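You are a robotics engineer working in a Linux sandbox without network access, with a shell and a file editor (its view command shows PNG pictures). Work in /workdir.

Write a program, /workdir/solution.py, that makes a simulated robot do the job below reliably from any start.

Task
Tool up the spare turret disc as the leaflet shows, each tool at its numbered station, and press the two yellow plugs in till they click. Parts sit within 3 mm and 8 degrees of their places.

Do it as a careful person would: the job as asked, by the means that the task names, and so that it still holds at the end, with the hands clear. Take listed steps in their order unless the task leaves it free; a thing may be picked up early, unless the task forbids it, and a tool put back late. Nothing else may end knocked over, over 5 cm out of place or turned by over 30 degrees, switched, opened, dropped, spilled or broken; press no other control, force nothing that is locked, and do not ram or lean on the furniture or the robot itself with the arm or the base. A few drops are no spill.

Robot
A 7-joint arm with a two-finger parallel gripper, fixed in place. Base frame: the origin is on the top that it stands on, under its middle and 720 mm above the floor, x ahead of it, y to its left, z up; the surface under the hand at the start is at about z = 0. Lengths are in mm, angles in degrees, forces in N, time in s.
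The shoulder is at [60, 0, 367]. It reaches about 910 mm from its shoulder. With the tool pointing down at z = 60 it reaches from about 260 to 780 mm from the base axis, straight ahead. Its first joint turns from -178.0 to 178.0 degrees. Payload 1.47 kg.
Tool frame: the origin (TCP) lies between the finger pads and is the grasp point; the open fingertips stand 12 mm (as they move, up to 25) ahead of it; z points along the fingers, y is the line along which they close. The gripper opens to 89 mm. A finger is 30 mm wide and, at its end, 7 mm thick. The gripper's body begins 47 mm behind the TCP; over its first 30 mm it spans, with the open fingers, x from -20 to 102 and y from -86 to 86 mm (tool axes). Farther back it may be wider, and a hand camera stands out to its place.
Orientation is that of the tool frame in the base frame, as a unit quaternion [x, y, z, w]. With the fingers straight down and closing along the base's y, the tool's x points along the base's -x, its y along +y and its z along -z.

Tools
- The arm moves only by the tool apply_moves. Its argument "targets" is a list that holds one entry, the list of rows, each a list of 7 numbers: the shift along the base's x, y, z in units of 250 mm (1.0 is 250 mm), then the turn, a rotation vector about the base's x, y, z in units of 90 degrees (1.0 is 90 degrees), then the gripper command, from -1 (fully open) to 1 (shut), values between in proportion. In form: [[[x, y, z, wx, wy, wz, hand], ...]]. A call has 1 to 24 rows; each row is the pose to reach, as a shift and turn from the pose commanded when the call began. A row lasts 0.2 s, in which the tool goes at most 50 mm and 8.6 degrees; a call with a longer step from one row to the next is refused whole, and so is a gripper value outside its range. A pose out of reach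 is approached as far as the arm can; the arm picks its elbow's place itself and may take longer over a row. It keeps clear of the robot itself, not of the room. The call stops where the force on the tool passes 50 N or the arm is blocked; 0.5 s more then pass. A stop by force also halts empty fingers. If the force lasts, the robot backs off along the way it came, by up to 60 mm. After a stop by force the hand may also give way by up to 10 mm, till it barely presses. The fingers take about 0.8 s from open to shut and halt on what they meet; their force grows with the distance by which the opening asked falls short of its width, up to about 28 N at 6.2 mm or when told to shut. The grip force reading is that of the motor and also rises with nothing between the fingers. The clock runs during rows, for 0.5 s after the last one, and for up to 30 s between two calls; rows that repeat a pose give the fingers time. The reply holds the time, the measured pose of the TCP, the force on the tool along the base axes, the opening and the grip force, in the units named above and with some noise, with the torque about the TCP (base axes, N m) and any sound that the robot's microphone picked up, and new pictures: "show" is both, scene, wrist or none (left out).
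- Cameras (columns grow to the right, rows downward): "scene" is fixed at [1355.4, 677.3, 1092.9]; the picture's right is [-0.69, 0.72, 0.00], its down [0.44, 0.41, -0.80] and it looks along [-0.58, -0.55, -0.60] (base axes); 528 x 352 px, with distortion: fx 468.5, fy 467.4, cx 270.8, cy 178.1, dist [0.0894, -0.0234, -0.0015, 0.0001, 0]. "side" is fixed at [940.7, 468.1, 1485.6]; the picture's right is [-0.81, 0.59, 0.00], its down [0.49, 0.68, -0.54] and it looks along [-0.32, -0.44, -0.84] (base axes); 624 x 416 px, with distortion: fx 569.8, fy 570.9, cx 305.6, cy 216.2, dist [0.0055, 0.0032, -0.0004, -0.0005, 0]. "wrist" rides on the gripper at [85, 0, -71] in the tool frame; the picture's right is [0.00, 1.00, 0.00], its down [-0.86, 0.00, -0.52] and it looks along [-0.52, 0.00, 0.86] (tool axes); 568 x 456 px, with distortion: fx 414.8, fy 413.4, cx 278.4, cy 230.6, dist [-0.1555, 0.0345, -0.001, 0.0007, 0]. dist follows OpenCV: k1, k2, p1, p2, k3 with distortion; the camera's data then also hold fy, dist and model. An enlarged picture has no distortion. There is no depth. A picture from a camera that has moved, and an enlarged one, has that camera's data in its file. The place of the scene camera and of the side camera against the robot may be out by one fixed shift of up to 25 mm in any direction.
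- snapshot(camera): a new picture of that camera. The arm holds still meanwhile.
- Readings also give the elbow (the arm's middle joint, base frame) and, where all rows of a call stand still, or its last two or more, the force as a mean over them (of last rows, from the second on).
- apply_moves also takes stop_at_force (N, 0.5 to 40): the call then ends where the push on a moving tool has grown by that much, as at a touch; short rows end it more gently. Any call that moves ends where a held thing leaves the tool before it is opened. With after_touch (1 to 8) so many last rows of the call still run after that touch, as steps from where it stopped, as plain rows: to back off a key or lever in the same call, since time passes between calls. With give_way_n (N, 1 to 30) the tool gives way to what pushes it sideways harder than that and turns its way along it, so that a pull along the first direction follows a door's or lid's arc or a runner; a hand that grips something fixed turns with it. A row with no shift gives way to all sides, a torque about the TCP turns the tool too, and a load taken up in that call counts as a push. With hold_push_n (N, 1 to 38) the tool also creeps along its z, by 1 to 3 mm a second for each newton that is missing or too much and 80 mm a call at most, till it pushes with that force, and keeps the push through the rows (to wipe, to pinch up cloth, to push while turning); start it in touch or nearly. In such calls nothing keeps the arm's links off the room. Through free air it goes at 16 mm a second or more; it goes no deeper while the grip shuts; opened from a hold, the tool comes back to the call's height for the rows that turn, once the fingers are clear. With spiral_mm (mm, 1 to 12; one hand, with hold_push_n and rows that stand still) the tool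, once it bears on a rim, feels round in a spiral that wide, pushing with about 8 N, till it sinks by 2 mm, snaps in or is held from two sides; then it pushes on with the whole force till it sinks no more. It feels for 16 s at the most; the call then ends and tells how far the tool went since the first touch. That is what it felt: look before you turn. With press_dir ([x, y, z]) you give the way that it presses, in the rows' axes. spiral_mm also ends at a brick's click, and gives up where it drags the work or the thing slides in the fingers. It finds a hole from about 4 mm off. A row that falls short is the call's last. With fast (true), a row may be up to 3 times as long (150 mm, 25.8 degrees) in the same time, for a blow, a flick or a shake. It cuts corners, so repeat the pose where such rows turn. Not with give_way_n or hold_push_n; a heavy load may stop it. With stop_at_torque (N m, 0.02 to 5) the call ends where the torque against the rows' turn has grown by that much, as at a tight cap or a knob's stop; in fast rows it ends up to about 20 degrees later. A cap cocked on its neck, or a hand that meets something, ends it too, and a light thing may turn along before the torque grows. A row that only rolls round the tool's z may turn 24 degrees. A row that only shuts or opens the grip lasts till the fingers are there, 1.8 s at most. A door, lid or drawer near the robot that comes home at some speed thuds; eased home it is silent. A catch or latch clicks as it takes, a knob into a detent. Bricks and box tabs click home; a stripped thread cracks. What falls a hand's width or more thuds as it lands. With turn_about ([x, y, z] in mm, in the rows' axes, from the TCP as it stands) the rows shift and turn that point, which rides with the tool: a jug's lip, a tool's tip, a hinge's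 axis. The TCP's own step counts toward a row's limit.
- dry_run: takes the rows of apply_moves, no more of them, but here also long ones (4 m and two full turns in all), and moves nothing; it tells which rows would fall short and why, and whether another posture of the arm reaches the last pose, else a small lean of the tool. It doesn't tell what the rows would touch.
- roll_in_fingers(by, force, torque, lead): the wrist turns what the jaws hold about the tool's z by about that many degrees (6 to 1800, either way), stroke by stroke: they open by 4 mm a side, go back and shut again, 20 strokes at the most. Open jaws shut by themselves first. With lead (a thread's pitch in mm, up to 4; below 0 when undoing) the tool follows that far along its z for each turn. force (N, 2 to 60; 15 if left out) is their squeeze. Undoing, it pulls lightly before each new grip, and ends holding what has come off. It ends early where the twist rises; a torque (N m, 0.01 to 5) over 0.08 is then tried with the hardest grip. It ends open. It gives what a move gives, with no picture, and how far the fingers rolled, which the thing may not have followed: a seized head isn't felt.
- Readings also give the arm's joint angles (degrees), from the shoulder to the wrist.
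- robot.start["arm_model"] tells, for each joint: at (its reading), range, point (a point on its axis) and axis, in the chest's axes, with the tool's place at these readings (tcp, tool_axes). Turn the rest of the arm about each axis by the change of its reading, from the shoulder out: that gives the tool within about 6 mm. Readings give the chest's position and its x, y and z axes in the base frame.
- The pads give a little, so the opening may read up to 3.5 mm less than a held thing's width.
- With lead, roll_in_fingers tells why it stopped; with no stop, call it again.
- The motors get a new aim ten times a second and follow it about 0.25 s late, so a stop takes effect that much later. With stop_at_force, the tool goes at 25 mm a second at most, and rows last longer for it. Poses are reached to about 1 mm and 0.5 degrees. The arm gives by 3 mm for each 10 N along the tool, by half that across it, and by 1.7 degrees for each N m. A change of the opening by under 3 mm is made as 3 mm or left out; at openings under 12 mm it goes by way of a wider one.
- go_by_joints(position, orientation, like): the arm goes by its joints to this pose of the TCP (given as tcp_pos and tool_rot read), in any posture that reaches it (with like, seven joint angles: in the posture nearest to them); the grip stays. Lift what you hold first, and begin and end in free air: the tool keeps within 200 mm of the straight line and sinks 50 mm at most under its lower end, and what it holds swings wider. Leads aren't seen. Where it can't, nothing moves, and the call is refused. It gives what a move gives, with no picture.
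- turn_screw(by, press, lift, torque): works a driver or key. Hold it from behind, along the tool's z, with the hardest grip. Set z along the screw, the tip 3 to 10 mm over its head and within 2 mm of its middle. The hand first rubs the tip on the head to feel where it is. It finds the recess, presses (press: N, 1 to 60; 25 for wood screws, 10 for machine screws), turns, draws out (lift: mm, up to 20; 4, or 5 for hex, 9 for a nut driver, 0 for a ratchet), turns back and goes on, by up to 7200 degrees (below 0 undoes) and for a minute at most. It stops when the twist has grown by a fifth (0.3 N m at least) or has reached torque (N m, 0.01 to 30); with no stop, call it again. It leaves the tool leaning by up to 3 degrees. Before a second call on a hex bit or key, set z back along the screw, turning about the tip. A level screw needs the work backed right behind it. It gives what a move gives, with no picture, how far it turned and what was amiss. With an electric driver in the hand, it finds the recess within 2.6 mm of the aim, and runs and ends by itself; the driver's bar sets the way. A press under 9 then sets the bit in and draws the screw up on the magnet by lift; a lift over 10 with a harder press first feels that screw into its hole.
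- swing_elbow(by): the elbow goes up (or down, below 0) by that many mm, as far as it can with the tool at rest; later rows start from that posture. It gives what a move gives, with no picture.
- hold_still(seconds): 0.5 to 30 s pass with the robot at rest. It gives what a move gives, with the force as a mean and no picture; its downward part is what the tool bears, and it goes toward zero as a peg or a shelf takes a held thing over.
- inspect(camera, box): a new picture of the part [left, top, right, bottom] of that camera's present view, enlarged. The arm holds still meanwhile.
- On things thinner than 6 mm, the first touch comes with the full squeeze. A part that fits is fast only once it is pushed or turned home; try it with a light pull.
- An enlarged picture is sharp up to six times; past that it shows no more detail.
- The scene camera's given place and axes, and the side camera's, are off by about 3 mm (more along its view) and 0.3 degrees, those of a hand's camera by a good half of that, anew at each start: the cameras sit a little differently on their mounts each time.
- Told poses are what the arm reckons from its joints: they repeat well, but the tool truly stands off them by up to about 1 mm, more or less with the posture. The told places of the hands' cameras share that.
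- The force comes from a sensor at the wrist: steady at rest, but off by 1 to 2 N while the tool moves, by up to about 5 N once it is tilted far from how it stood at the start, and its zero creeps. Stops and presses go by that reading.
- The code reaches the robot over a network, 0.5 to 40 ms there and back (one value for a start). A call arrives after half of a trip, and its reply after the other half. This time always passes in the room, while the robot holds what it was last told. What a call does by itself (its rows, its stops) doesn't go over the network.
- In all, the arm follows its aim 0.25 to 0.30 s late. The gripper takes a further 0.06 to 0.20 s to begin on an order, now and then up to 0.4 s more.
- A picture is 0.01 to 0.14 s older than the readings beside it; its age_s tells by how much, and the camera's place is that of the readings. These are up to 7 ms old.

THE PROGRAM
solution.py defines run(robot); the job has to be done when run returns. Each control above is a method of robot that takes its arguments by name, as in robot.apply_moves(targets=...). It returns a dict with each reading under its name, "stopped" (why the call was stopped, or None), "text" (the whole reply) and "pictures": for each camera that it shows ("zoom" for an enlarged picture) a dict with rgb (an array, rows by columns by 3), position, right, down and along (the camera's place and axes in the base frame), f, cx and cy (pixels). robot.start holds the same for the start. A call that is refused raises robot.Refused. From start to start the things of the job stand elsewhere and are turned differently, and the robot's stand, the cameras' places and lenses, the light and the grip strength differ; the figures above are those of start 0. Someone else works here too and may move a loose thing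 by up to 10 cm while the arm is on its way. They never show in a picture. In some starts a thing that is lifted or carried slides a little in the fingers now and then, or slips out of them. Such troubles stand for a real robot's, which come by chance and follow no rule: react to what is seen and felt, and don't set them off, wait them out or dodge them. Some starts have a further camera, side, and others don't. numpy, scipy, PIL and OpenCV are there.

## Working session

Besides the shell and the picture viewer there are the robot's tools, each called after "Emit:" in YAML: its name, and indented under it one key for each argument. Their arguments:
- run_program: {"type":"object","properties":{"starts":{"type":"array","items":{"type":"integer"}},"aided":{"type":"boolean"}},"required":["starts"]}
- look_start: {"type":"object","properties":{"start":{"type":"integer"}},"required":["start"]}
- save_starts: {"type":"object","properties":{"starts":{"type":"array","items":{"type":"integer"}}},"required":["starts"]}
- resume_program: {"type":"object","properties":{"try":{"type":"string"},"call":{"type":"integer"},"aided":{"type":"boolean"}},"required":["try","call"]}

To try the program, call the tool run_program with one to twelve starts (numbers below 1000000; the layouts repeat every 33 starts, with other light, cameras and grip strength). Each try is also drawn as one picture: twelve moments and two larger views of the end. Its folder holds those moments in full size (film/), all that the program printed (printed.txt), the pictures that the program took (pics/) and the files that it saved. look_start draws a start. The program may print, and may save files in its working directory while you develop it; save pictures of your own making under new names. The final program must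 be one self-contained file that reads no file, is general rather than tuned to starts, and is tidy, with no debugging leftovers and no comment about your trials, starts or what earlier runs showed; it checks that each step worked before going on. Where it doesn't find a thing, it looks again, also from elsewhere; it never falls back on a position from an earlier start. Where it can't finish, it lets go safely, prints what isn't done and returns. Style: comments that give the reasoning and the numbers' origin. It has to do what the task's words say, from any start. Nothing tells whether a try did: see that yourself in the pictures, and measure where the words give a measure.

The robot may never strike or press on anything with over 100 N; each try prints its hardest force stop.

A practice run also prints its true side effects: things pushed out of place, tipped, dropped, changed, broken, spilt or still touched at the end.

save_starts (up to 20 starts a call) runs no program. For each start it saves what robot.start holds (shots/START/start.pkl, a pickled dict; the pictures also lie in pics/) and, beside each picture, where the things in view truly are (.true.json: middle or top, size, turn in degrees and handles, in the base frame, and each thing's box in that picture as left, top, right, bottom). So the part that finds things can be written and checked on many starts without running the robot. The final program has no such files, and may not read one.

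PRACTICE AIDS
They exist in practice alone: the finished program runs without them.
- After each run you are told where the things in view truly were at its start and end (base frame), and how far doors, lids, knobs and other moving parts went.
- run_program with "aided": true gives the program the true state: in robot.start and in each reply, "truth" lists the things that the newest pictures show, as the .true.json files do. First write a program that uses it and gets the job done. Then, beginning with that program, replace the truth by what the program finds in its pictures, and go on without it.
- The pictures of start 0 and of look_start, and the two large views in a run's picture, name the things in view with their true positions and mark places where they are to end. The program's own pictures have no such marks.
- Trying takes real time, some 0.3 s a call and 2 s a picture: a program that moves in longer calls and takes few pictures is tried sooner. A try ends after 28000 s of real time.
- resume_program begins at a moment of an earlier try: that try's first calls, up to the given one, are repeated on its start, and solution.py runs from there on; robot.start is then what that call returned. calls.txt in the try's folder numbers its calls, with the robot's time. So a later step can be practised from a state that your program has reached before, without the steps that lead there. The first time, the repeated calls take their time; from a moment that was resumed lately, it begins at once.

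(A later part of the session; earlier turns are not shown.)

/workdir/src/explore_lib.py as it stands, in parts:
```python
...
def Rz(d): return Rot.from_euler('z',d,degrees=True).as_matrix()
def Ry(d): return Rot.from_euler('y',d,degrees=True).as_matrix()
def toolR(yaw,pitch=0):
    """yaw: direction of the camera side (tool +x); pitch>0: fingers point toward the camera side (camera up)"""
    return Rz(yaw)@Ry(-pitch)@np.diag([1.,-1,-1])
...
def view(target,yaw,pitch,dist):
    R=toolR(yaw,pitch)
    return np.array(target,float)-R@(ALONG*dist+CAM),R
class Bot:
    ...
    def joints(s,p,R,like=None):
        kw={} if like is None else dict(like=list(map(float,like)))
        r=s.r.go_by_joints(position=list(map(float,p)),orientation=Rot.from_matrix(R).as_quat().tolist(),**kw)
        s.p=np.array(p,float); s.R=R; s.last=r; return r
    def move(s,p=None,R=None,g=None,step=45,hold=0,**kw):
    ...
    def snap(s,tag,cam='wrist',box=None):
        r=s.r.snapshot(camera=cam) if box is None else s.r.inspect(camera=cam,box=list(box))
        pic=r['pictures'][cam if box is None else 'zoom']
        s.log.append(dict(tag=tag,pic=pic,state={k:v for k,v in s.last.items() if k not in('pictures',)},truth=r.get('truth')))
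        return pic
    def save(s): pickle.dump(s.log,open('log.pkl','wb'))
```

Emit:
run_program:
  starts: [0]

```text
start 0: the program ran to its end; ended at 41 s after 45 calls; force stops 0; side effects: none; picture: runs/006_start0/film.png
truly, at the start (base frame, mm): round tool holder middle [432.0, -191.0, 35.0], turned -13.0 degrees; brass reducing sleeve middle [294.0, -125.0, 19.0], turned 72.0 degrees; spot drill middle [7.0, -286.0, 45.0], turned 180.0 degrees; round tool holder middle [432.0, -53.0, 32.0], turned 12.0 degrees; brass reducing sleeve middle [-109.0, -479.0, 19.0], turned 75.0 degrees; twist drill middle [119.0, -286.0, 66.0], turned 180.0 degrees; round tool holder middle [754.0, -137.0, 32.0], turned 8.0 degrees; brass reducing sleeve middle [-154.0, -392.0, 19.0], turned -99.0 degrees; countersink middle [12.0, -401.0, 44.0], turned 73.0 degrees; round tool holder middle [397.0, -495.0, 32.0], turned -135.0 degrees; brass reducing sleeve middle [235.0, -453.0, 19.0], turned 148.0 degrees; thread tap middle [63.0, -286.0, 56.0], turned 180.0 degrees; square turning holder middle [676.0, -399.0, 33.0], turned -19.0 degrees; square turning holder middle [567.0, -336.0, 33.0], turned 87.0 degrees; yellow blanking plug middle [618.0, -290.0, 39.0], turned 180.0 degrees; yellow blanking plug middle [684.0, -290.0, 39.0], turned 180.0 degrees
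truly, at the end (base frame, mm): round tool holder middle [432.0, -191.0, 35.0], turned -13.0 degrees; brass reducing sleeve middle [294.0, -125.0, 19.0], turned 72.0 degrees; spot drill middle [7.0, -286.0, 45.0], turned 180.0 degrees; round tool holder middle [432.0, -53.0, 32.0], turned 12.0 degrees; brass reducing sleeve middle [-109.0, -479.0, 19.0], turned 75.0 degrees; twist drill middle [119.0, -286.0, 66.0], turned 180.0 degrees; round tool holder middle [754.0, -137.0, 32.0], turned 8.0 degrees; brass reducing sleeve middle [-154.0, -392.0, 19.0], turned -99.0 degrees; countersink middle [12.0, -401.0, 44.0], turned 73.0 degrees; round tool holder middle [397.0, -495.0, 32.0], turned -135.0 degrees; brass reducing sleeve middle [235.0, -453.0, 19.0], turned 148.0 degrees; thread tap middle [63.0, -286.0, 56.0], turned 180.0 degrees; square turning holder middle [676.0, -399.0, 33.0], turned -19.0 degrees; square turning holder middle [567.0, -336.0, 33.0], turned 87.0 degrees; yellow blanking plug middle [618.0, -290.0, 39.0], turned 180.0 degrees; yellow blanking plug middle [684.0, -290.0, 39.0], turned 180.0 degrees
/workdir/runs/006_start0
disc [ 291. -229.  273.] [291.3, -228.7, 273.3] [7.2, -84.5, -62.0, 169.4, -79.8, 64.1, 37.1] 2.3 1.1
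disc2 [ 390. -299.  259.] [390.1, -299.0, 259.5] [-38.1, 0.3, -3.9, 128.3, -0.3, 51.5, -7.0] 4.9 4.5
disc3 [ 369. -180.  259.] [368.7, -179.8, 259.2] [16.5, -23.3, -45.3, 145.0, -20.2, 53.6, -69.1] 6.9 6.5
rack [ 547. -235.  231.] [547.4, -235.1, 230.9] [4.3, 10.5, -25.9, 136.4, 31.9, 3.8, -26.5] 8.7 8.6
plug [ 666. -298.  145.] [666.9, -298.0, 144.9] [-26.8, 53.3, 1.1, 67.3, -1.2, 59.4, -0.7] 10.8 10.5
plug2 [ 650. -239.  133.] [649.7, -238.8, 132.7] [-39.1, 47.0, 29.0, 89.1, -52.5, 53.6, -74.9] 13.0 13.2
sq [ 618. -336.  128.] [616.6, -334.4, 128.2] [-26.5, 79.3, -5.4, 21.4, -4.1, 96.6, -28.3] 15.1 16.2
sq2 [ 567. -300.  145.] [567.0, -299.4, 145.6] [12.0, 39.2, -39.1, 112.3, -13.5, 25.8, 83.6] 18.1 19.3
sq3 [ 576. -285.  128.] [575.7, -284.9, 128.0] [-28.1, 36.3, 5.0, 102.7, -35.1, 41.7, -77.7] 22.0 22.9
round [491. -53. 118.] [490.9, -53.2, 118.4] [26.2, 36.5, -35.5, 110.1, 18.5, 66.1, -19.8] 24.1 25.5
round2 [396. -53. 150.] [395.8, -52.7, 150.8] [57.5, 33.5, -85.4, 168.7, -60.8, -49.5, 46.0] 27.1 29.2
sleeve [350. -92. 133.] [350.1, -91.9, 133.2] [23.4, 0.4, -35.9, 152.9, -15.7, 38.9, -29.6] 29.6 32.1
tools [  63. -402.  221.] [63.3, -400.9, 220.1] [-20.6, 21.0, -72.8, 124.8, 20.5, 66.2, -16.3] 32.1 35.5
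tools2 [  63. -274.  268.] [63.2, -273.7, 267.8] [-45.4, -84.6, -48.4, 174.9, -65.3, 69.6, 44.1] 35.7 39.1
csk [  68. -457.  177.] [68.1, -457.5, 176.8] [-55.3, 21.1, -31.3, 118.8, 1.0, 54.6, -41.7] 38.6 41.9
plate [ 199. -170.  371.] [199.9, -169.7, 371.1] [-49.7, -53.9, -0.5, 150.8, -0.5, 83.0, -14.9] 40.8 44.6
```

```bash
cd /workdir; cat > lg.py <<'E'
import pickle,cv2,numpy as np
def load(run):
    return {e['tag']:e for e in pickle.load(open(f'runs/{run}/log.pkl','rb'))}
def sheet(ims,cols,out='v/m.png',names=None):
    H=max(i.shape[0] for i in ims); W=max(i.shape[1] for i in ims)
    rows=(len(ims)+cols-1)//cols; M=np.zeros((rows*H,cols*W,3),np.uint8)
    for k,i in enumerate(ims):
        M[k//cols*H:k//cols*H+i.shape[0],k%cols*W:k%cols*W+i.shape[1]]=i
        if names: cv2.putText(M,str(names[k]),(k%cols*W+3,k//cols*H+14),0,0.5,(255,0,0),1)
    cv2.imwrite(out,M[...,::-1])
E
python3 - <<'E'
from lg import *
L=load('006_start0'); print(list(L))
t=['plugz','plug2z','sqz','sq2z','sq3z','roundz','round2z','sleevez','cskz']
sheet([L[k]['pic']['rgb'] for k in t],3,names=t)
t=['disc','disc3','rack','toolsz','tools2','plate']
sheet([L[k]['pic']['rgb'] for k in t],3,'v/m2.png',names=t)
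E
```

```text
['disc', 'discz', 'disc2', 'disc3', 'rack', 'plug', 'plugz', 'plug2', 'plug2z', 'sq', 'sqz', 'sq2', 'sq2z', 'sq3', 'sq3z', 'round', 'roundz', 'round2', 'round2z', 'sleeve', 'sleevez', 'tools', 'toolsz', 'tools2', 'csk', 'cskz', 'plate', 'side', 'scene']
```

View /workdir/v/m.png

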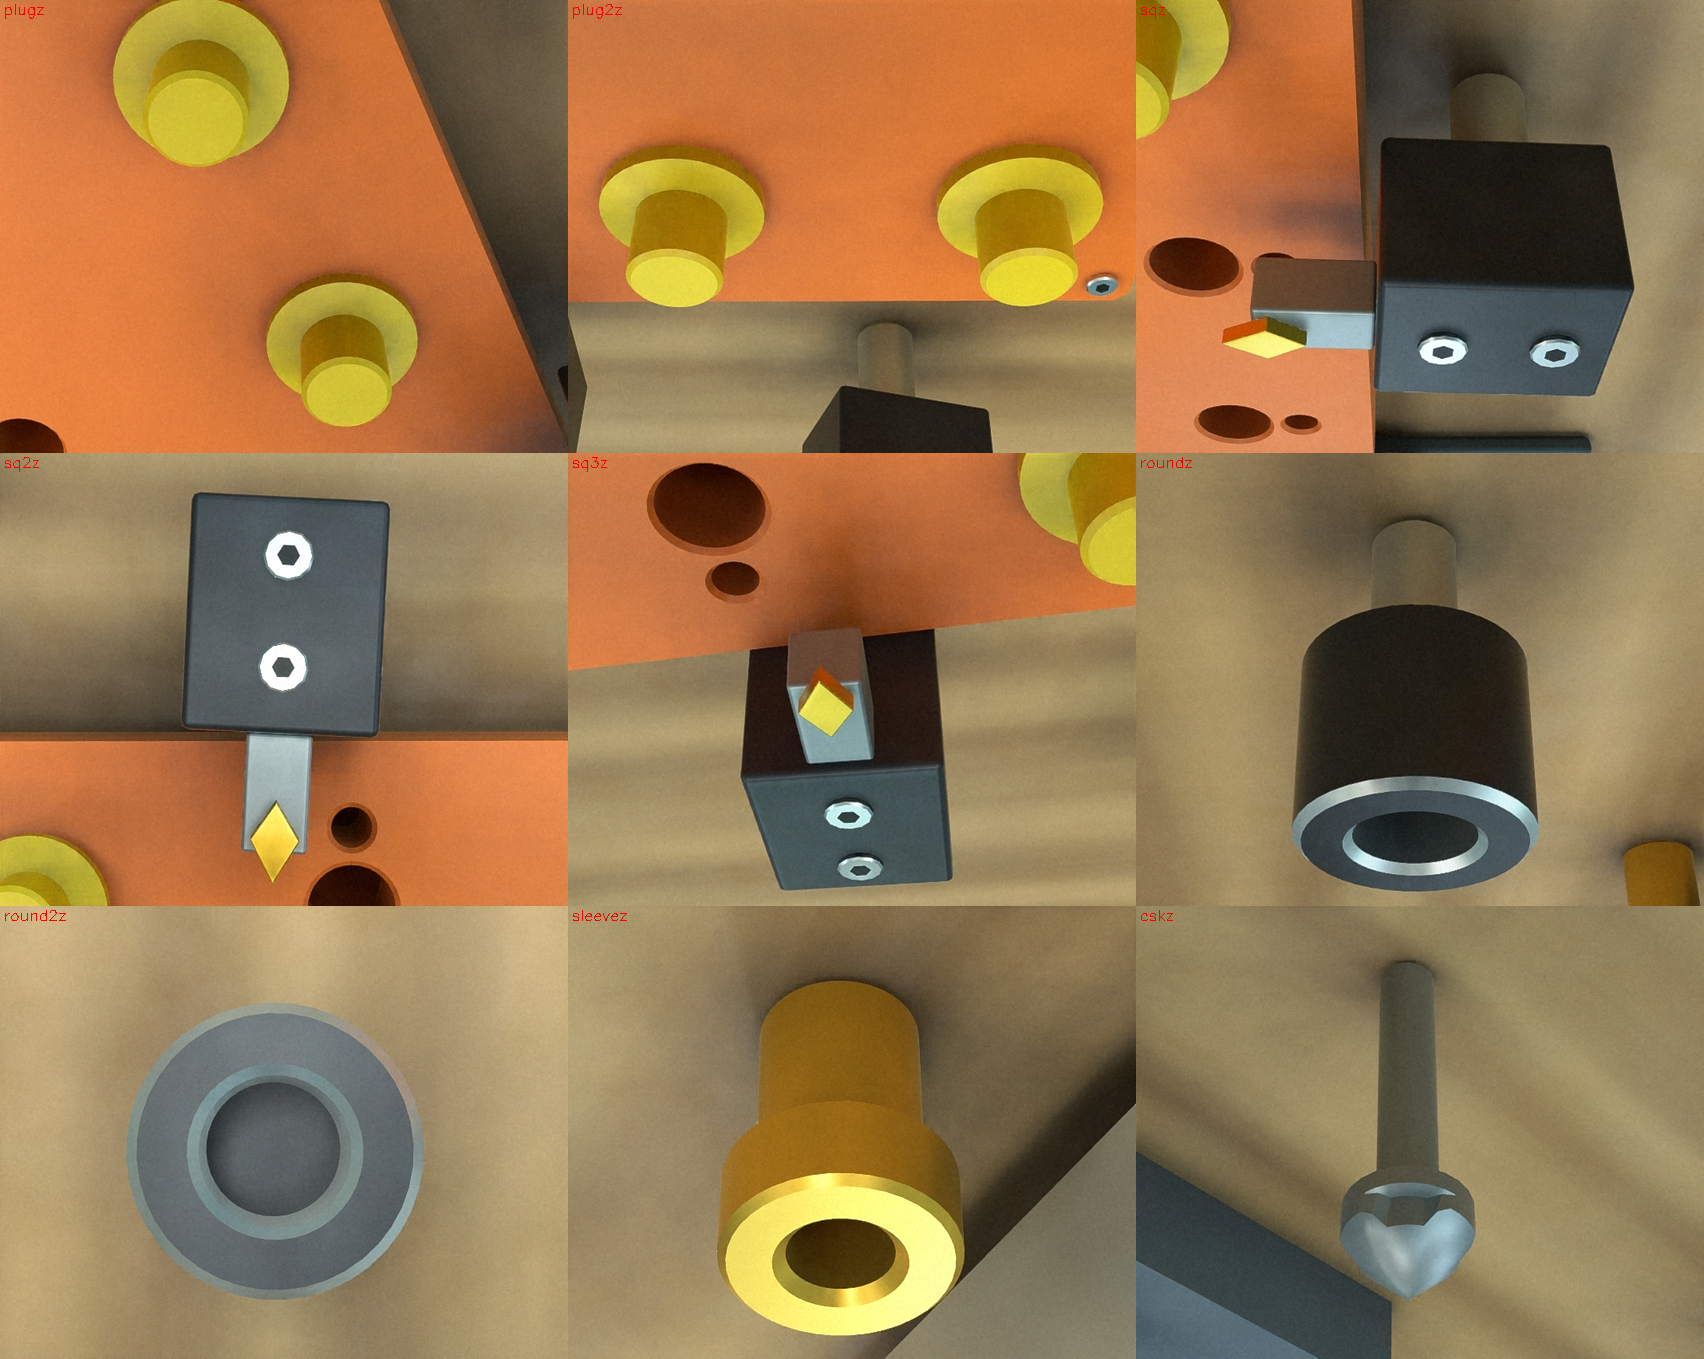

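View /workdir/v/m2.png

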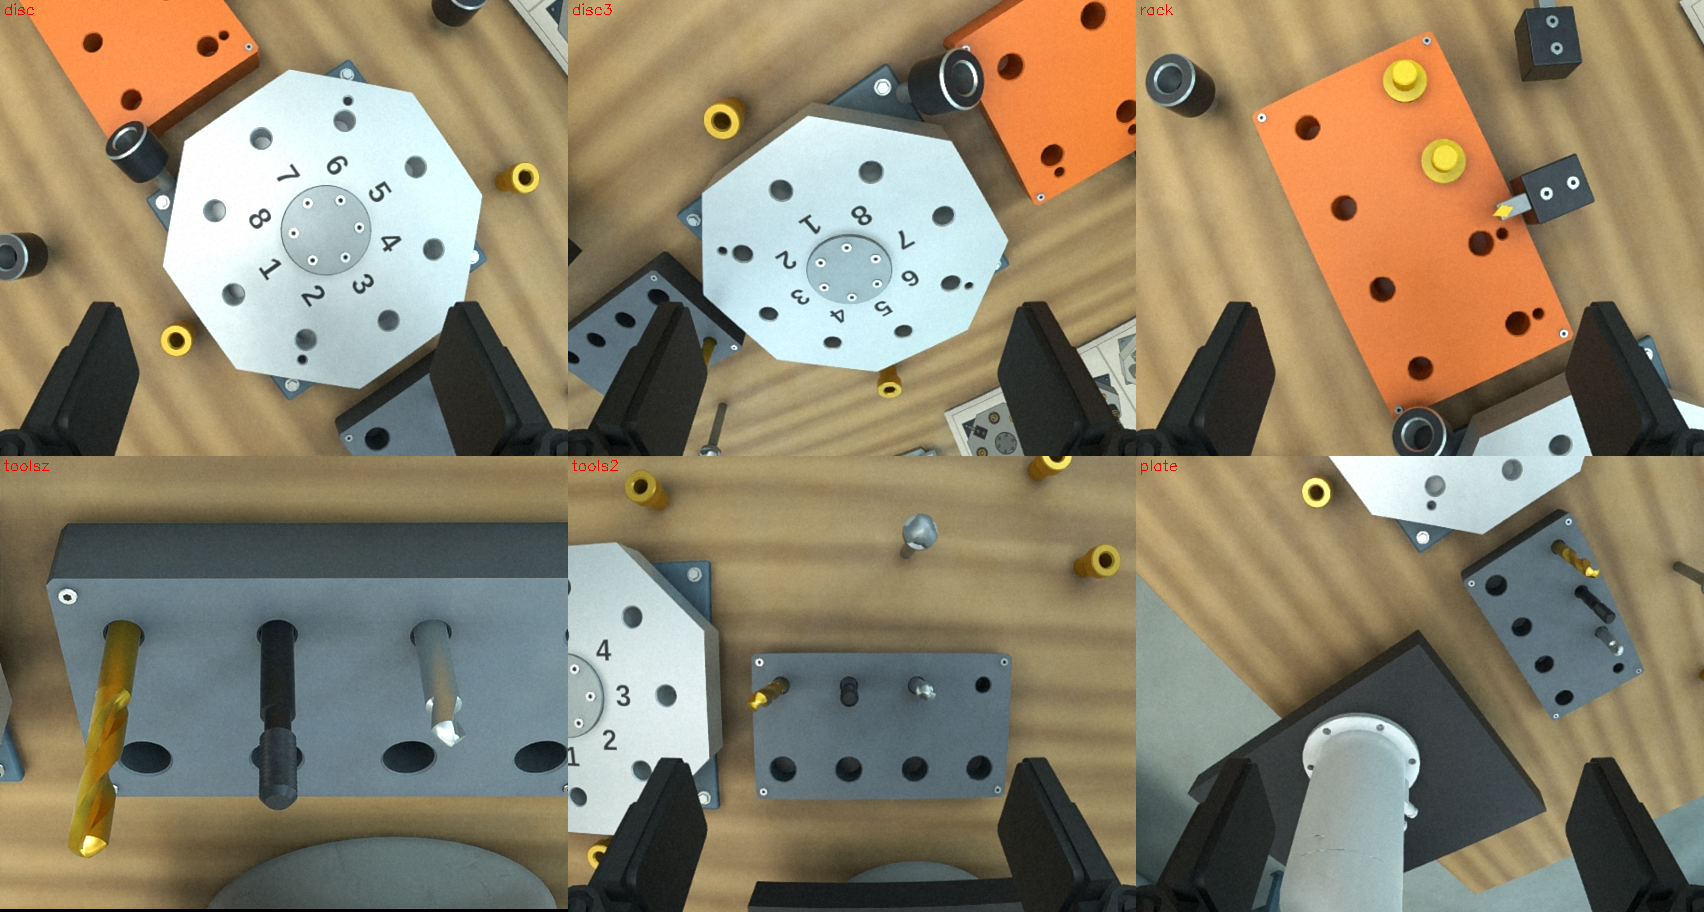

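```bash
cd /workdir; python3 - <<'E'
import pickle,numpy as np
from scipy.spatial.transform import Rotation as Rot
np.set_printoptions(precision=3,suppress=True,linewidth=200)
for s in range(0,40,2):
    st=pickle.load(open(f'shots/{s}/start.pkl','rb')); p=st['pictures']['wrist']
    R=Rot.from_quat(st['tool_rot']).as_matrix()
    am=st['arm_model']
    print(s,p['rgb'].shape[:2],p['f'],p['cx'],p['cy'],p.get('dist'),p.get('model'),(R.T@(p['position']-st['tcp_pos'])).round(1),R.T@p['along'],am['point'][0],am['range'][3])
E
python3 -c "
import importlib
for m in ['numba','torch','sklearn','skimage','matplotlib','mujoco','cffi','Cython','pyflakes']:
    try: importlib.import_module(m); print(m,'yes')
    except Exception as e: print(m,'no')"
```

```text
0 (456, 568) 414.8 278.4 230.6 [-0.155  0.035 -0.001  0.001  0.   ] radial [ 84.8   0.3 -71. ] [-0.518 -0.001  0.855] [60.0, 0.0, 0.0] [-3.0, 181.0]
2 (456, 568) 414.8 278.4 230.6 [-0.155  0.035 -0.001  0.001  0.   ] radial [ 85.5   0.  -71.1] [-0.517  0.001  0.856] [60.0, 0.0, 0.0] [-3.0, 181.0]
4 (456, 568) 414.8 278.4 230.6 [-0.155  0.035 -0.001  0.001  0.   ] radial [ 84.7   0.  -71.4] [-0.518  0.     0.856] [60.0, 0.0, 0.0] [-3.0, 181.0]
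6 (456, 568) 414.8 278.4 230.6 [-0.155  0.035 -0.001  0.001  0.   ] radial [ 84.9   0.3 -71.1] [-0.517  0.     0.856] [60.0, 0.0, 0.0] [-3.0, 181.0]
8 (456, 568) 414.8 278.4 230.6 [-0.155  0.035 -0.001  0.001  0.   ] radial [ 85.4   0.2 -71.3] [-0.518 -0.001  0.855] [60.0, 0.0, 0.0] [-3.0, 181.0]
10 (456, 568) 414.8 278.4 230.6 [-0.155  0.035 -0.001  0.001  0.   ] radial [ 85.1   0.3 -71.3] [-0.517  0.001  0.856] [60.0, 0.0, 0.0] [-3.0, 181.0]
12 (456, 568) 414.8 278.4 230.6 [-0.155  0.035 -0.001  0.001  0.   ] radial [ 85.2   0.  -71.2] [-0.518  0.001  0.855] [60.0, 0.0, 0.0] [-3.0, 181.0]
14 (456, 568) 414.8 278.4 230.6 [-0.155  0.035 -0.001  0.001  0.   ] radial [ 85.3   0.  -71. ] [-0.517 -0.001  0.856] [60.0, 0.0, 0.0] [-3.0, 181.0]
16 (456, 568) 414.8 278.4 230.6 [-0.155  0.035 -0.001  0.001  0.   ] radial [ 85.    0.3 -71.4] [-0.516  0.002  0.856] [60.0, 0.0, 0.0] [-3.0, 181.0]
18 (456, 568) 414.8 278.4 230.6 [-0.155  0.035 -0.001  0.001  0.   ] radial [ 84.9  -0.2 -71.1] [-0.517  0.002  0.856] [60.0, 0.0, 0.0] [-3.0, 181.0]
20 (456, 568) 414.8 278.4 230.6 [-0.155  0.035 -0.001  0.001  0.   ] radial [ 85.    0.  -71.2] [-0.517  0.     0.856] [60.0, 0.0, 0.0] [-3.0, 181.0]
22 (456, 568) 414.8 278.4 230.6 [-0.155  0.035 -0.001  0.001  0.   ] radial [ 85.2  -0.1 -71. ] [-0.517 -0.     0.856] [60.0, 0.0, 0.0] [-3.0, 181.0]
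24 (456, 568) 414.8 278.4 230.6 [-0.155  0.035 -0.001  0.001  0.   ] radial [ 84.6   0.1 -71.3] [-0.518  0.     0.856] [60.0, 0.0, 0.0] [-3.0, 181.0]
26 (456, 568) 414.8 278.4 230.6 [-0.155  0.035 -0.001  0.001  0.   ] radial [ 84.9  -0.1 -71.4] [-0.518  0.001  0.856] [60.0, 0.0, 0.0] [-3.0, 181.0]
28 (456, 568) 414.8 278.4 230.6 [-0.155  0.035 -0.001  0.001  0.   ] radial [ 85.3   0.2 -71.2] [-0.516 -0.     0.857] [60.0, 0.0, 0.0] [-3.0, 181.0]
30 (456, 568) 414.8 278.4 230.6 [-0.155  0.035 -0.001  0.001  0.   ] radial [ 85.6   0.  -71.2] [-0.517 -0.001  0.856] [60.0, 0.0, 0.0] [-3.0, 181.0]
32 (456, 568) 414.8 278.4 230.6 [-0.155  0.035 -0.001  0.001  0.   ] radial [ 84.9   0.4 -71.3] [-0.516  0.     0.857] [60.0, 0.0, 0.0] [-3.0, 181.0]
34 (456, 568) 414.8 278.4 230.6 [-0.155  0.035 -0.001  0.001  0.   ] radial [ 85.2   0.  -71. ] [-0.517  0.     0.856] [60.0, 0.0, 0.0] [-3.0, 181.0]
36 (456, 568) 414.8 278.4 230.6 [-0.155  0.035 -0.001  0.001  0.   ] radial [ 85.4  -0.2 -71.5] [-0.516  0.001  0.857] [60.0, 0.0, 0.0] [-3.0, 181.0]
38 (456, 568) 414.8 278.4 230.6 [-0.155  0.035 -0.001  0.001  0.   ] radial [ 85.1   0.1 -71.3] [-0.516  0.001  0.857] [60.0, 0.0, 0.0] [-3.0, 181.0]
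numba no
torch no
sklearn no
skimage no
matplotlib no
mujoco yes
cffi no
Cython no
pyflakes no
```

```bash
cd /workdir; cat >> src/explore_lib.py <<'E'
def proj(pic,P):
    d=np.asarray(P,float)-pic['position']; z=d@pic['along']; x=d@pic['right']/z; y=d@pic['down']/z
    k=pic.get('dist')
    if k is not None:
        r2=x*x+y*y; s=1+k[0]*r2+k[1]*r2*r2+k[4]*r2**3
        x,y=x*s+2*k[2]*x*y+k[3]*(r2+2*x*x), y*s+k[2]*(r2+2*y*y)+2*k[3]*x*y
    return np.stack([pic['f']*x+pic['cx'],pic.get('fy',pic['f'])*y+pic['cy']],-1)
def natural(p,R):
    az=np.degrees(np.arctan2(p[1],p[0]-60)); yaw=np.degrees(np.arctan2(R[1,0],R[0,0]))
    return [az,20,0,110,0,50,(az-yaw+180)%360-180]
E
cat src/explore_lib.py > solution.py; cat >> solution.py <<'E'
def run(robot):
    b=Bot(robot); t0=time.time()
    T=robot.start['truth']
    def shot(tag,target,yaw,pitch,dist,zoom=None):
        p,R=view(target,yaw,pitch,dist)
        up=b.p.copy(); up[2]=max(up[2],260); b.move(up)
        try:
            q=p.copy(); q[2]=max(260,q[2]); r=b.joints(q,R,natural(q,R)); r=b.move(p,hold=1)
        except robot.Refused as e:
            print(tag,'refused',e); return
        print(tag,np.round(p),r['tcp_pos'],r['joint angles'],r['time'],round(time.time()-t0,1))
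        if zoom: b.snap(tag,box=[284-zoom,228-zoom*.8,284+zoom,228+zoom*.8])
        else: b.snap(tag)
    for i,t in enumerate(T):
        if t['tilt']>20:
            print(t); c=t['centre']; az=np.degrees(np.arctan2(c[1],c[0]-60))
            n=t['name'].split()[0]+str(i)
            shot(n+'a',c,az,25,220,100); shot(n+'b',c,az+90,-10,220,100); shot(n+'c',c,az-90,-10,220,100)
    sc=robot.start['pictures']['scene']; C=sc['position']
    if abs(C[0]-1355.4)<1 or True:
        p=np.array([520,100,420.])
        a=np.degrees(np.arctan2(C[1]-p[1],C[0]-p[0])); el=np.degrees(np.arctan2(C[2]-p[2],np.hypot(*(C-p)[:2])))
        for tag,R,g in (('gx',toolR(a,el),-1),('gx2',toolR(a,el),0.3),('gy',Rz(a)@Ry(-el)@toolR(90),0.3),('gy2',Rz(a)@Ry(-el)@toolR(-90),0.3)):
            b.move([b.p[0],b.p[1],400]); r=b.joints(p,R,natural(p,R)); r=b.move(g=g,hold=6); print(tag,r['text'])
            u=proj(sc,p-R[:,2]*110); w=sc['f']*200/np.linalg.norm(C-p)
            b.snap(tag,'scene',[u[0]-w*1.3,u[1]-w*.87,u[0]+w*1.3,u[1]+w*.87]); b.snap(tag+'w')
    b.save()
E
```

```text
(no output)
```

Emit:
run_program:
  starts: [2,25]
  aided: true

```text
start 2: the program ran to its end; ended at 56 s after 44 calls; force stops 0; side effects: none; picture: runs/007_start2/film.png
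truly, at the start (base frame, mm): round tool holder middle [553.0, -141.0, 32.0], turned -27.0 degrees; brass reducing sleeve middle [310.0, -94.0, 19.0], turned -138.0 degrees; spot drill middle [-43.0, -286.0, 45.0], turned 180.0 degrees; round tool holder middle [247.0, -131.0, 32.0], turned -147.0 degrees; brass reducing sleeve middle [144.0, -429.0, 19.0], turned 73.0 degrees; twist drill middle [69.0, -286.0, 66.0], turned 180.0 degrees; round tool holder middle [647.0, -384.0, 32.0], turned -4.0 degrees; brass reducing sleeve middle [-43.0, -214.0, 25.0], turned 180.0 degrees; countersink middle [43.0, -398.0, 44.0], turned 41.0 degrees; round tool holder middle [634.0, -210.0, 38.0], turned 180.0 degrees; brass reducing sleeve middle [47.0, -451.0, 19.0], turned 44.0 degrees; thread tap middle [13.0, -286.0, 56.0], turned 180.0 degrees; square turning holder middle [410.0, -104.0, 35.0], turned -49.0 degrees; square turning holder middle [453.0, -381.0, 18.0], turned 22.0 degrees; yellow blanking plug middle [568.0, -290.0, 39.0], turned 180.0 degrees; yellow blanking plug middle [634.0, -290.0, 39.0], turned 180.0 degrees
truly, at the end (base frame, mm): round tool holder middle [553.0, -141.0, 32.0], turned -27.0 degrees; brass reducing sleeve middle [310.0, -94.0, 19.0], turned -138.0 degrees; spot drill middle [-43.0, -286.0, 45.0], turned 180.0 degrees; round tool holder middle [247.0, -131.0, 32.0], turned -147.0 degrees; brass reducing sleeve middle [144.0, -429.0, 19.0], turned 73.0 degrees; twist drill middle [69.0, -286.0, 66.0], turned 180.0 degrees; round tool holder middle [647.0, -384.0, 32.0], turned -4.0 degrees; brass reducing sleeve middle [-43.0, -214.0, 25.0], turned 180.0 degrees; countersink middle [43.0, -398.0, 44.0], turned 41.0 degrees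; round tool holder middle [634.0, -210.0, 38.0], turned 180.0 degrees; brass reducing sleeve middle [47.0, -451.0, 19.0], turned 44.0 degrees; thread tap middle [13.0, -286.0, 56.0], turned 180.0 degrees; square turning holder middle [410.0, -104.0, 35.0], turned -49.0 degrees; square turning holder middle [453.0, -381.0, 18.0], turned 22.0 degrees; yellow blanking plug middle [568.0, -290.0, 39.0], turned 180.0 degrees; yellow blanking plug middle [634.0, -290.0, 39.0], turned 180.0 degrees
9] 5.0 2.3
square12b [424. -58. 146.] [423.9, -57.6, 145.0] [-2.0, 3.4, -3.6, 147.7, -18.1, 32.2, -63.3] 10.7 6.9
square12c [ 396. -150.  146.] [396.4, -150.2, 145.9] [-26.3, 3.2, -1.1, 147.8, 18.5, 32.2, 63.1] 16.6 11.1
{'name': 'square turning holder', 'centre': [453.0, -381.0, 18.0], 'size': [70.0, 36.0, 65.0], 'yaw': 22.0, 'tilt': 90, 'foot_top_z': [0.0, 36.0]}
square13a [ 436. -364.  136.] [436.1, -364.5, 135.9] [-42.3, 21.6, -0.1, 137.4, 10.1, -3.9, -8.2] 21.3 14.9
square13b [ 487. -346.  129.] [486.5, -346.0, 128.1] [-30.2, 32.2, -6.4, 108.1, -9.9, 41.7, -73.9] 26.0 19.2
square13c [ 419. -416.  129.] [418.8, -415.9, 128.3] [-52.3, 32.1, 0.1, 107.7, 14.7, 42.6, 70.8] 32.3 23.7
gx time: 39.9
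tcp_pos: [520.1, 100.0, 419.9]
tool_rot: [0.851, 0.388, 0.322, -0.148]
wrist_force: [0.4, -0.1, -0.1]
mean force: [0.41, -0.14, -0.06]
moment: [0.05, 0.03, 0.03]
finger_gap: 88.8
grasp_force: 0.1
joint angles: [8.9, -21.2, -5.7, 135.4, 41.3, 42.6, -71.4]
elbow: [4.2, -13.9, 659.1]
joints allow a turn about the tool's z of: [260.0, -180.0]
chest position: [-0.1, -0.1, 367.0]
chest axes: [[1.0, 0.0, 0.0], [0.0, 1.0, 0.0], [0.0, 0.0, 1.0]]
gx2 time: 44.2
tcp_pos: [520.0, 100.1, 419.5]
tool_rot: [0.851, 0.388, 0.321, -0.148]
wrist_force: [0.5, 0.1, 0.1]
mean force: [0.28, 0.04, 0.07]
moment: [0.01, 0.06, 0.03]
finger_gap: 31.2
grasp_force: 0.0
joint angles: [9.0, -21.3, -5.8, 135.5, 41.3, 42.5, -71.4]
elbow: [4.0, -13.9, 659.0]
joints allow a turn about the tool's z of: [260.0, -180.0]
chest position: [-0.1, -0.1, 367.0]
chest axes: [[1.0, 0.0, 0.0], [0.0, 1.0, 0.0], [0.0, 0.0, 1.0]]
gy time: 49.2
tcp_pos: [519.9, 100.2, 420.2]
tool_rot: [0.327, 0.875, 0.334, 0.124]
wrist_force: [0.2, 0.1, 0.0]
mean force: [0.22, 0.01, 0.04]
moment: [0.01, 0.03, 0.01]
finger_gap: 31.2
grasp_force: 0.0
joint angles: [36.2, -25.3, -29.6, 137.2, 26.3, 36.3, -150.9]
elbow: [8.0, -70.0, 650.9]
joints allow a turn about the tool's z of: [340.0, -90.0]
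chest position: [-0.1, -0.1, 367.0]
chest axes: [[1.0, 0.0, 0.0], [0.0, 1.0, 0.0], [0.0, 0.0, 1.0]]
gy2 time: 56.1
tcp_pos: [519.7, 99.8, 420.1]
tool_rot: [0.876, -0.327, 0.123, -0.332]
wrist_force: [0.3, 0.3, 0.1]
mean force: [0.27, 0.3, 0.1]
moment: [-0.03, 0.05, 0.0]
finger_gap: 31.2
grasp_force: 0.0
joint angles: [8.4, -21.4, -5.4, 135.5, 41.5, 42.7, 18.5]
elbow: [2.9, -13.0, 659.1]
joints allow a turn about the tool's z of: [160.0, -270.0]
chest position: [-0.1, -0.1, 367.0]
chest axes: [[1.0, 0.0, 0.0], [0.0, 1.0, 0.0], [0.0, 0.0, 1.0]]

start 25: the program crashed; ended at 52 s after 28 calls; force stops 0; side effects: none; picture: runs/007_start25/film.png
truly, at the start (base frame, mm): round tool holder middle [561.0, 414.0, 32.0], turned 91.0 degrees; brass reducing sleeve middle [438.0, -67.0, 19.0], turned -148.0 degrees; spot drill middle [207.0, -127.0, 45.0], turned -135.0 degrees; round tool holder middle [740.0, 311.0, 32.0], turned 171.0 degrees; twist drill middle [286.0, -47.0, 66.0], turned -135.0 degrees; round tool holder middle [384.0, 331.0, 32.0], turned -20.0 degrees; brass reducing sleeve middle [301.0, -187.0, 19.0], turned 39.0 degrees; countersink middle [481.0, -133.0, 44.0], turned -1.0 degrees; round tool holder middle [596.0, 564.0, 32.0], turned 158.0 degrees; brass reducing sleeve middle [212.0, -211.0, 12.0], turned -141.0 degrees; thread tap middle [247.0, -87.0, 56.0], turned -135.0 degrees; square turning holder middle [291.0, 168.0, 33.0], turned -83.0 degrees; square turning holder middle [643.0, 185.0, 14.0], turned -30.0 degrees; yellow blanking plug middle [642.0, 303.0, 39.0], turned -135.0 degrees; yellow blanking plug middle [689.0, 349.0, 39.0], turned -135.0 degrees
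truly, at the end (base frame, mm): round tool holder middle [561.0, 414.0, 32.0], turned 91.0 degrees; brass reducing sleeve middle [438.0, -67.0, 19.0], turned -148.0 degrees; spot drill middle [207.0, -127.0, 45.0], turned -135.0 degrees; round tool holder middle [740.0, 311.0, 32.0], turned 171.0 degrees; twist drill middle [286.0, -47.0, 66.0], turned -135.0 degrees; round tool holder middle [384.0, 331.0, 32.0], turned -20.0 degrees; brass reducing sleeve middle [301.0, -187.0, 19.0], turned 39.0 degrees; countersink middle [481.0, -133.0, 44.0], turned -1.0 degrees; round tool holder middle [596.0, 564.0, 32.0], turned 158.0 degrees; brass reducing sleeve middle [212.0, -211.0, 12.0], turned -141.0 degrees; thread tap middle [247.0, -87.0, 56.0], turned -135.0 degrees; square turning holder middle [291.0, 168.0, 33.0], turned -83.0 degrees; square turning holder middle [643.0, 185.0, 14.0], turned -30.0 degrees; yellow blanking plug middle [642.0, 303.0, 39.0], turned -135.0 degrees; yellow blanking plug middle [689.0, 349.0, 39.0], turned -135.0 degrees; leaflet middle [776.0, -48.0, 133.0], turned -133.0 degrees
{'name': 'brass reducing sleeve', 'centre': [212.0, -211.0, 12.0], 'size': [28.0, 28.0, 38.0], 'yaw': -141.0, 'tilt': 81, 'foot_top_z': [-8.0, 32.0]}
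brass9a [ 198. -192.  130.] [197.6, -191.7, 130.7] [-32.9, -17.5, -44.4, 172.4, -144.6, 3.5, 119.9] 8.5 5.0
brass9b [ 251. -183.  123.] [251.4, -182.3, 122.7] [-39.9, -8.7, -0.6, 167.5, -23.5, 25.5, -54.4] 16.4 11.0
brass9c [ 173. -239.  123.] [172.7, -239.8, 122.7] [-68.9, -8.7, 1.0, 167.5, 23.4, 25.4, 54.6] 22.7 15.3
{'name': 'square turning holder', 'centre': [643.0, 185.0, 14.0], 'size': [70.0, 36.0, 65.0], 'yaw': -30.0, 'tilt': 52, 'foot_top_z': [-36.0, 63.0]}
square12a [620. 178. 132.] [620.4, 178.0, 132.9] [5.2, 30.7, 8.7, 121.4, -33.4, 3.9, 26.9] 29.0 19.6
square12b [628. 231. 125.] [628.5, 230.3, 124.4] [31.9, 43.3, -8.7, 89.7, -5.3, 48.8, -78.6] 34.5 23.7
square12c [658. 139. 125.] [658.1, 139.1, 125.1] [3.3, 43.5, 8.6, 89.3, 5.4, 49.3, 78.5] 42.9 29.2
gx time: 51.6
tcp_pos: [520.1, 99.9, 420.3]
tool_rot: [0.548, 0.761, 0.204, -0.281]
wrist_force: [0.2, 0.0, 0.2]
mean force: [0.24, 0.19, 0.18]
moment: [-0.02, 0.02, 0.03]
finger_gap: 88.8
grasp_force: 0.1
joint angles: [-18.6, 7.7, 13.4, 98.6, 35.0, 92.0, -118.0]
elbow: [149.0, -17.0, 651.1]
joints allow a turn about the tool's z of: [290.0, -50.0]
chest position: [0.0, -0.1, 366.9]
chest axes: [[1.0, 0.0, 0.0], [0.0, 1.0, 0.0], [0.0, 0.0, 1.0]]
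Traceback (most recent call last):
  File "solution.py", line 73, in run
    b.snap(tag,'scene',[u[0]-w*1.3,u[1]-w*.87,u[0]+w*1.3,u[1]+w*.87]); b.snap(tag+'w')
    ~~~~~~^^^^^^^^^^^^^^^^^^^^^^^^^^^^^^^^^^^^^^^^^^^^^^^^^^^^^^^^^^^
  File "solution.py", line 33, in snap
    r=s.r.snapshot(camera=cam) if box is None else s.r.inspect(camera=cam,box=list(box))
                                                   ~~~~~~~~~~~^^^^^^^^^^^^^^^^^^^^^^^^^^
Refused: -25.233787998530808 is not a number from 0 to 352
```

```bash
cd /workdir; python3 - <<'E'
from lg import *
import glob
L=load('007_start2')
t=['square12a','square12b','square12c','square13a','square13b','square13c']
f=sorted(glob.glob('runs/007_start25/pics/*zoom.png'))
sheet([L[k]['pic']['rgb'] for k in t]+[cv2.imread(x)[...,::-1] for x in (f[0],f[3],f[4])],3,names=t+['a','b','c'])
t=['gx','gx2','gy','gy2']
sheet([cv2.resize(L[k]['pic']['rgb'],None,fx=1.5,fy=1.5,interpolation=cv2.INTER_CUBIC) for k in t],2,'v/m2.png',names=t)
E
```

```text
(no output)
```

View /workdir/v/m.png

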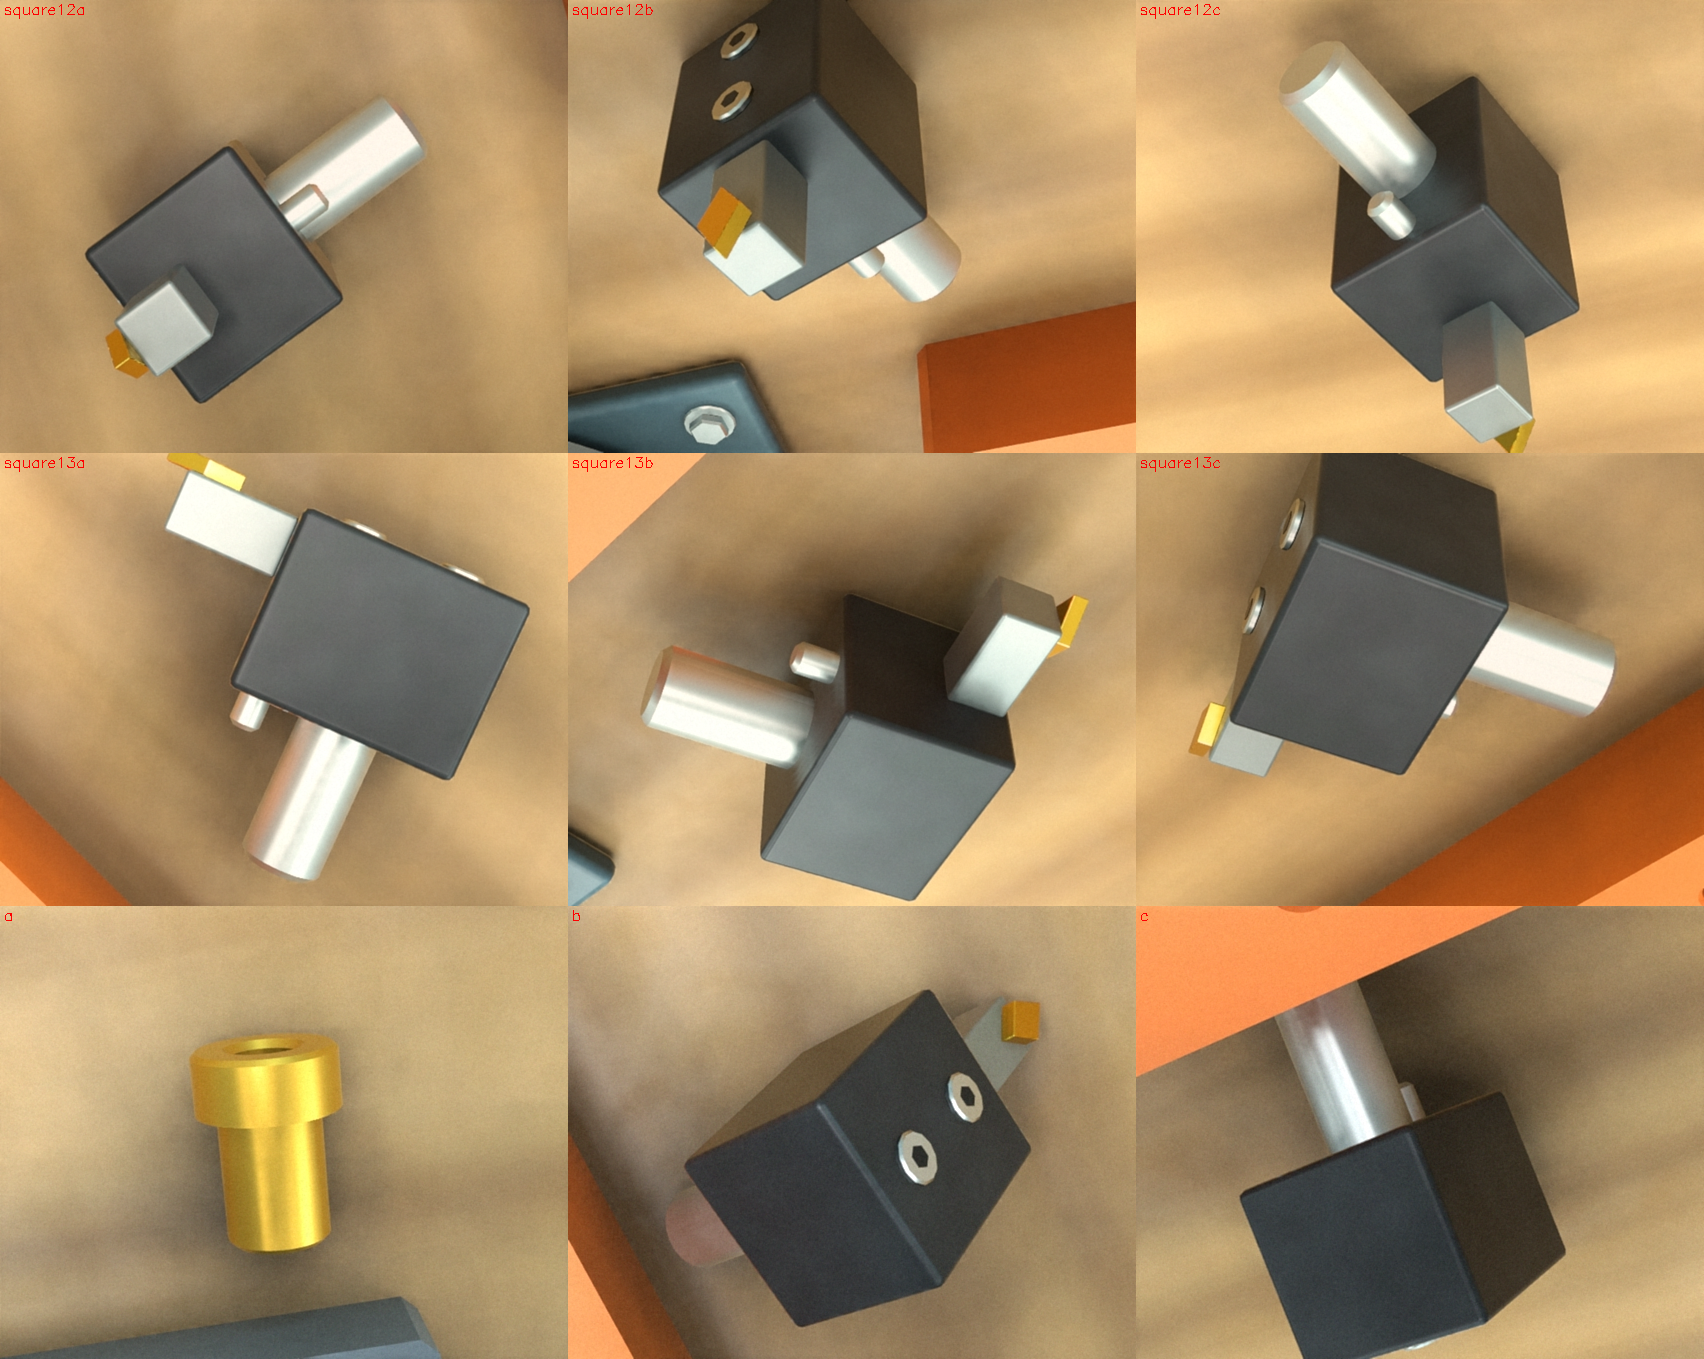

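View /workdir/v/m2.png

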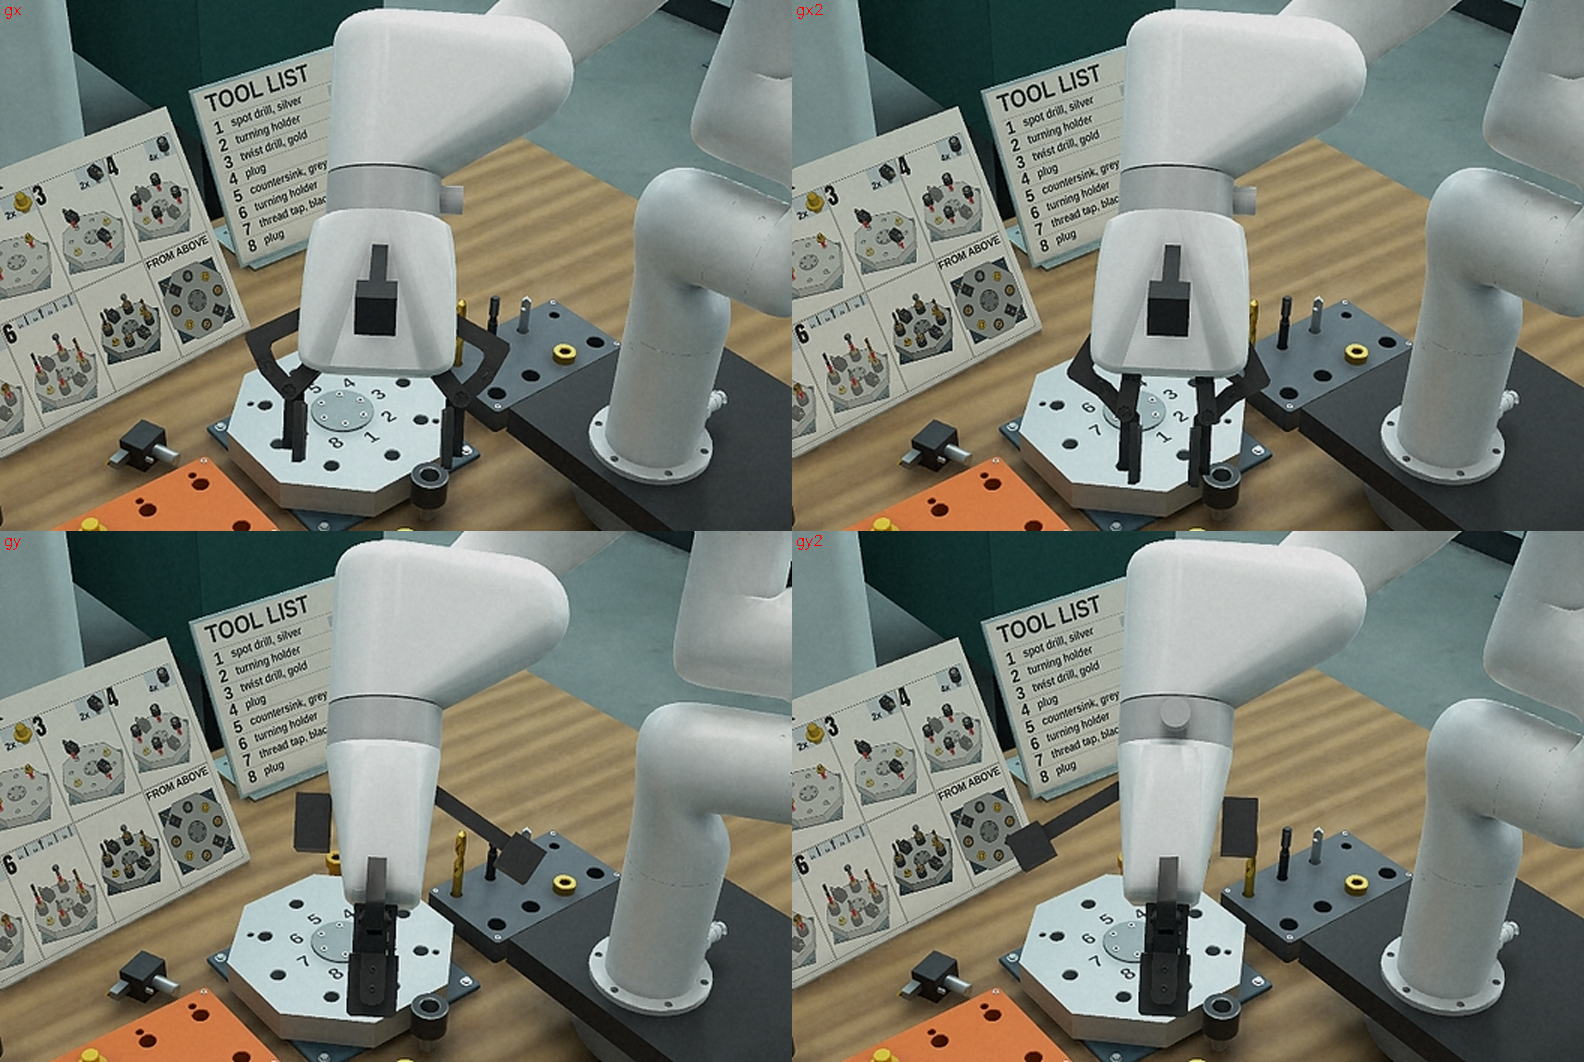

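```bash
cd /workdir; cat >> lg.py <<'E'
exec(open('/workdir/src/explore_lib.py').read())
def rect(pic,O,ex,ey,xr,yr,s,grid=10,lab=20):
    xs=np.arange(xr[0],xr[1],1/s); ys=np.arange(yr[0],yr[1],1/s)
    P=np.array(O,float)+xs[None,:,None]*np.array(ex)+ys[:,None,None]*np.array(ey)
    u=proj(pic,P).astype(np.float32)
    im=cv2.remap(pic['rgb'],u[...,0],u[...,1],cv2.INTER_CUBIC)
    if grid:
        ov=im.copy()
        for x in np.arange(np.ceil(xr[0]/grid)*grid,xr[1],grid):
            cv2.line(ov,(int((x-xr[0])*s),0),(int((x-xr[0])*s),im.shape[0]),(255,0,0) if x%lab==0 else (0,255,255),1)
            if x%lab==0: cv2.putText(im,'%d'%x,(int((x-xr[0])*s)+2,12),0,.4,(255,0,0),1);cv2.putText(ov,'%d'%x,(int((x-xr[0])*s)+2,12),0,.4,(255,0,0),1)
        for y in np.arange(np.ceil(yr[0]/grid)*grid,yr[1],grid):
            cv2.line(ov,(0,int((y-yr[0])*s)),(im.shape[1],int((y-yr[0])*s)),(255,0,0) if y%lab==0 else (0,255,255),1)
            if y%lab==0: cv2.putText(im,'%d'%y,(2,int((y-yr[0])*s)-2),0,.4,(255,0,0),1);cv2.putText(ov,'%d'%y,(2,int((y-yr[0])*s)-2),0,.4,(255,0,0),1)
        im=cv2.addWeighted(im,.7,ov,.3,0)
    return im
E
python3 - <<'E'
from lg import *
L=load('007_start2'); ims=[]
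for k,ax in (('gx',1),('gx2',1),('gy',0)):
    e=L[k]; R=Rot.from_quat(e['state']['tool_rot']).as_matrix(); p=np.array(e['state']['tcp_pos'])
    im=rect(e['pic'],p,R[:,ax],R[:,2],(-110,120),(-290,45),2.7)
    ims.append((255*(im/255)**.7).astype(np.uint8))
sheet(ims,3)
E
```

```text
(no output)
```

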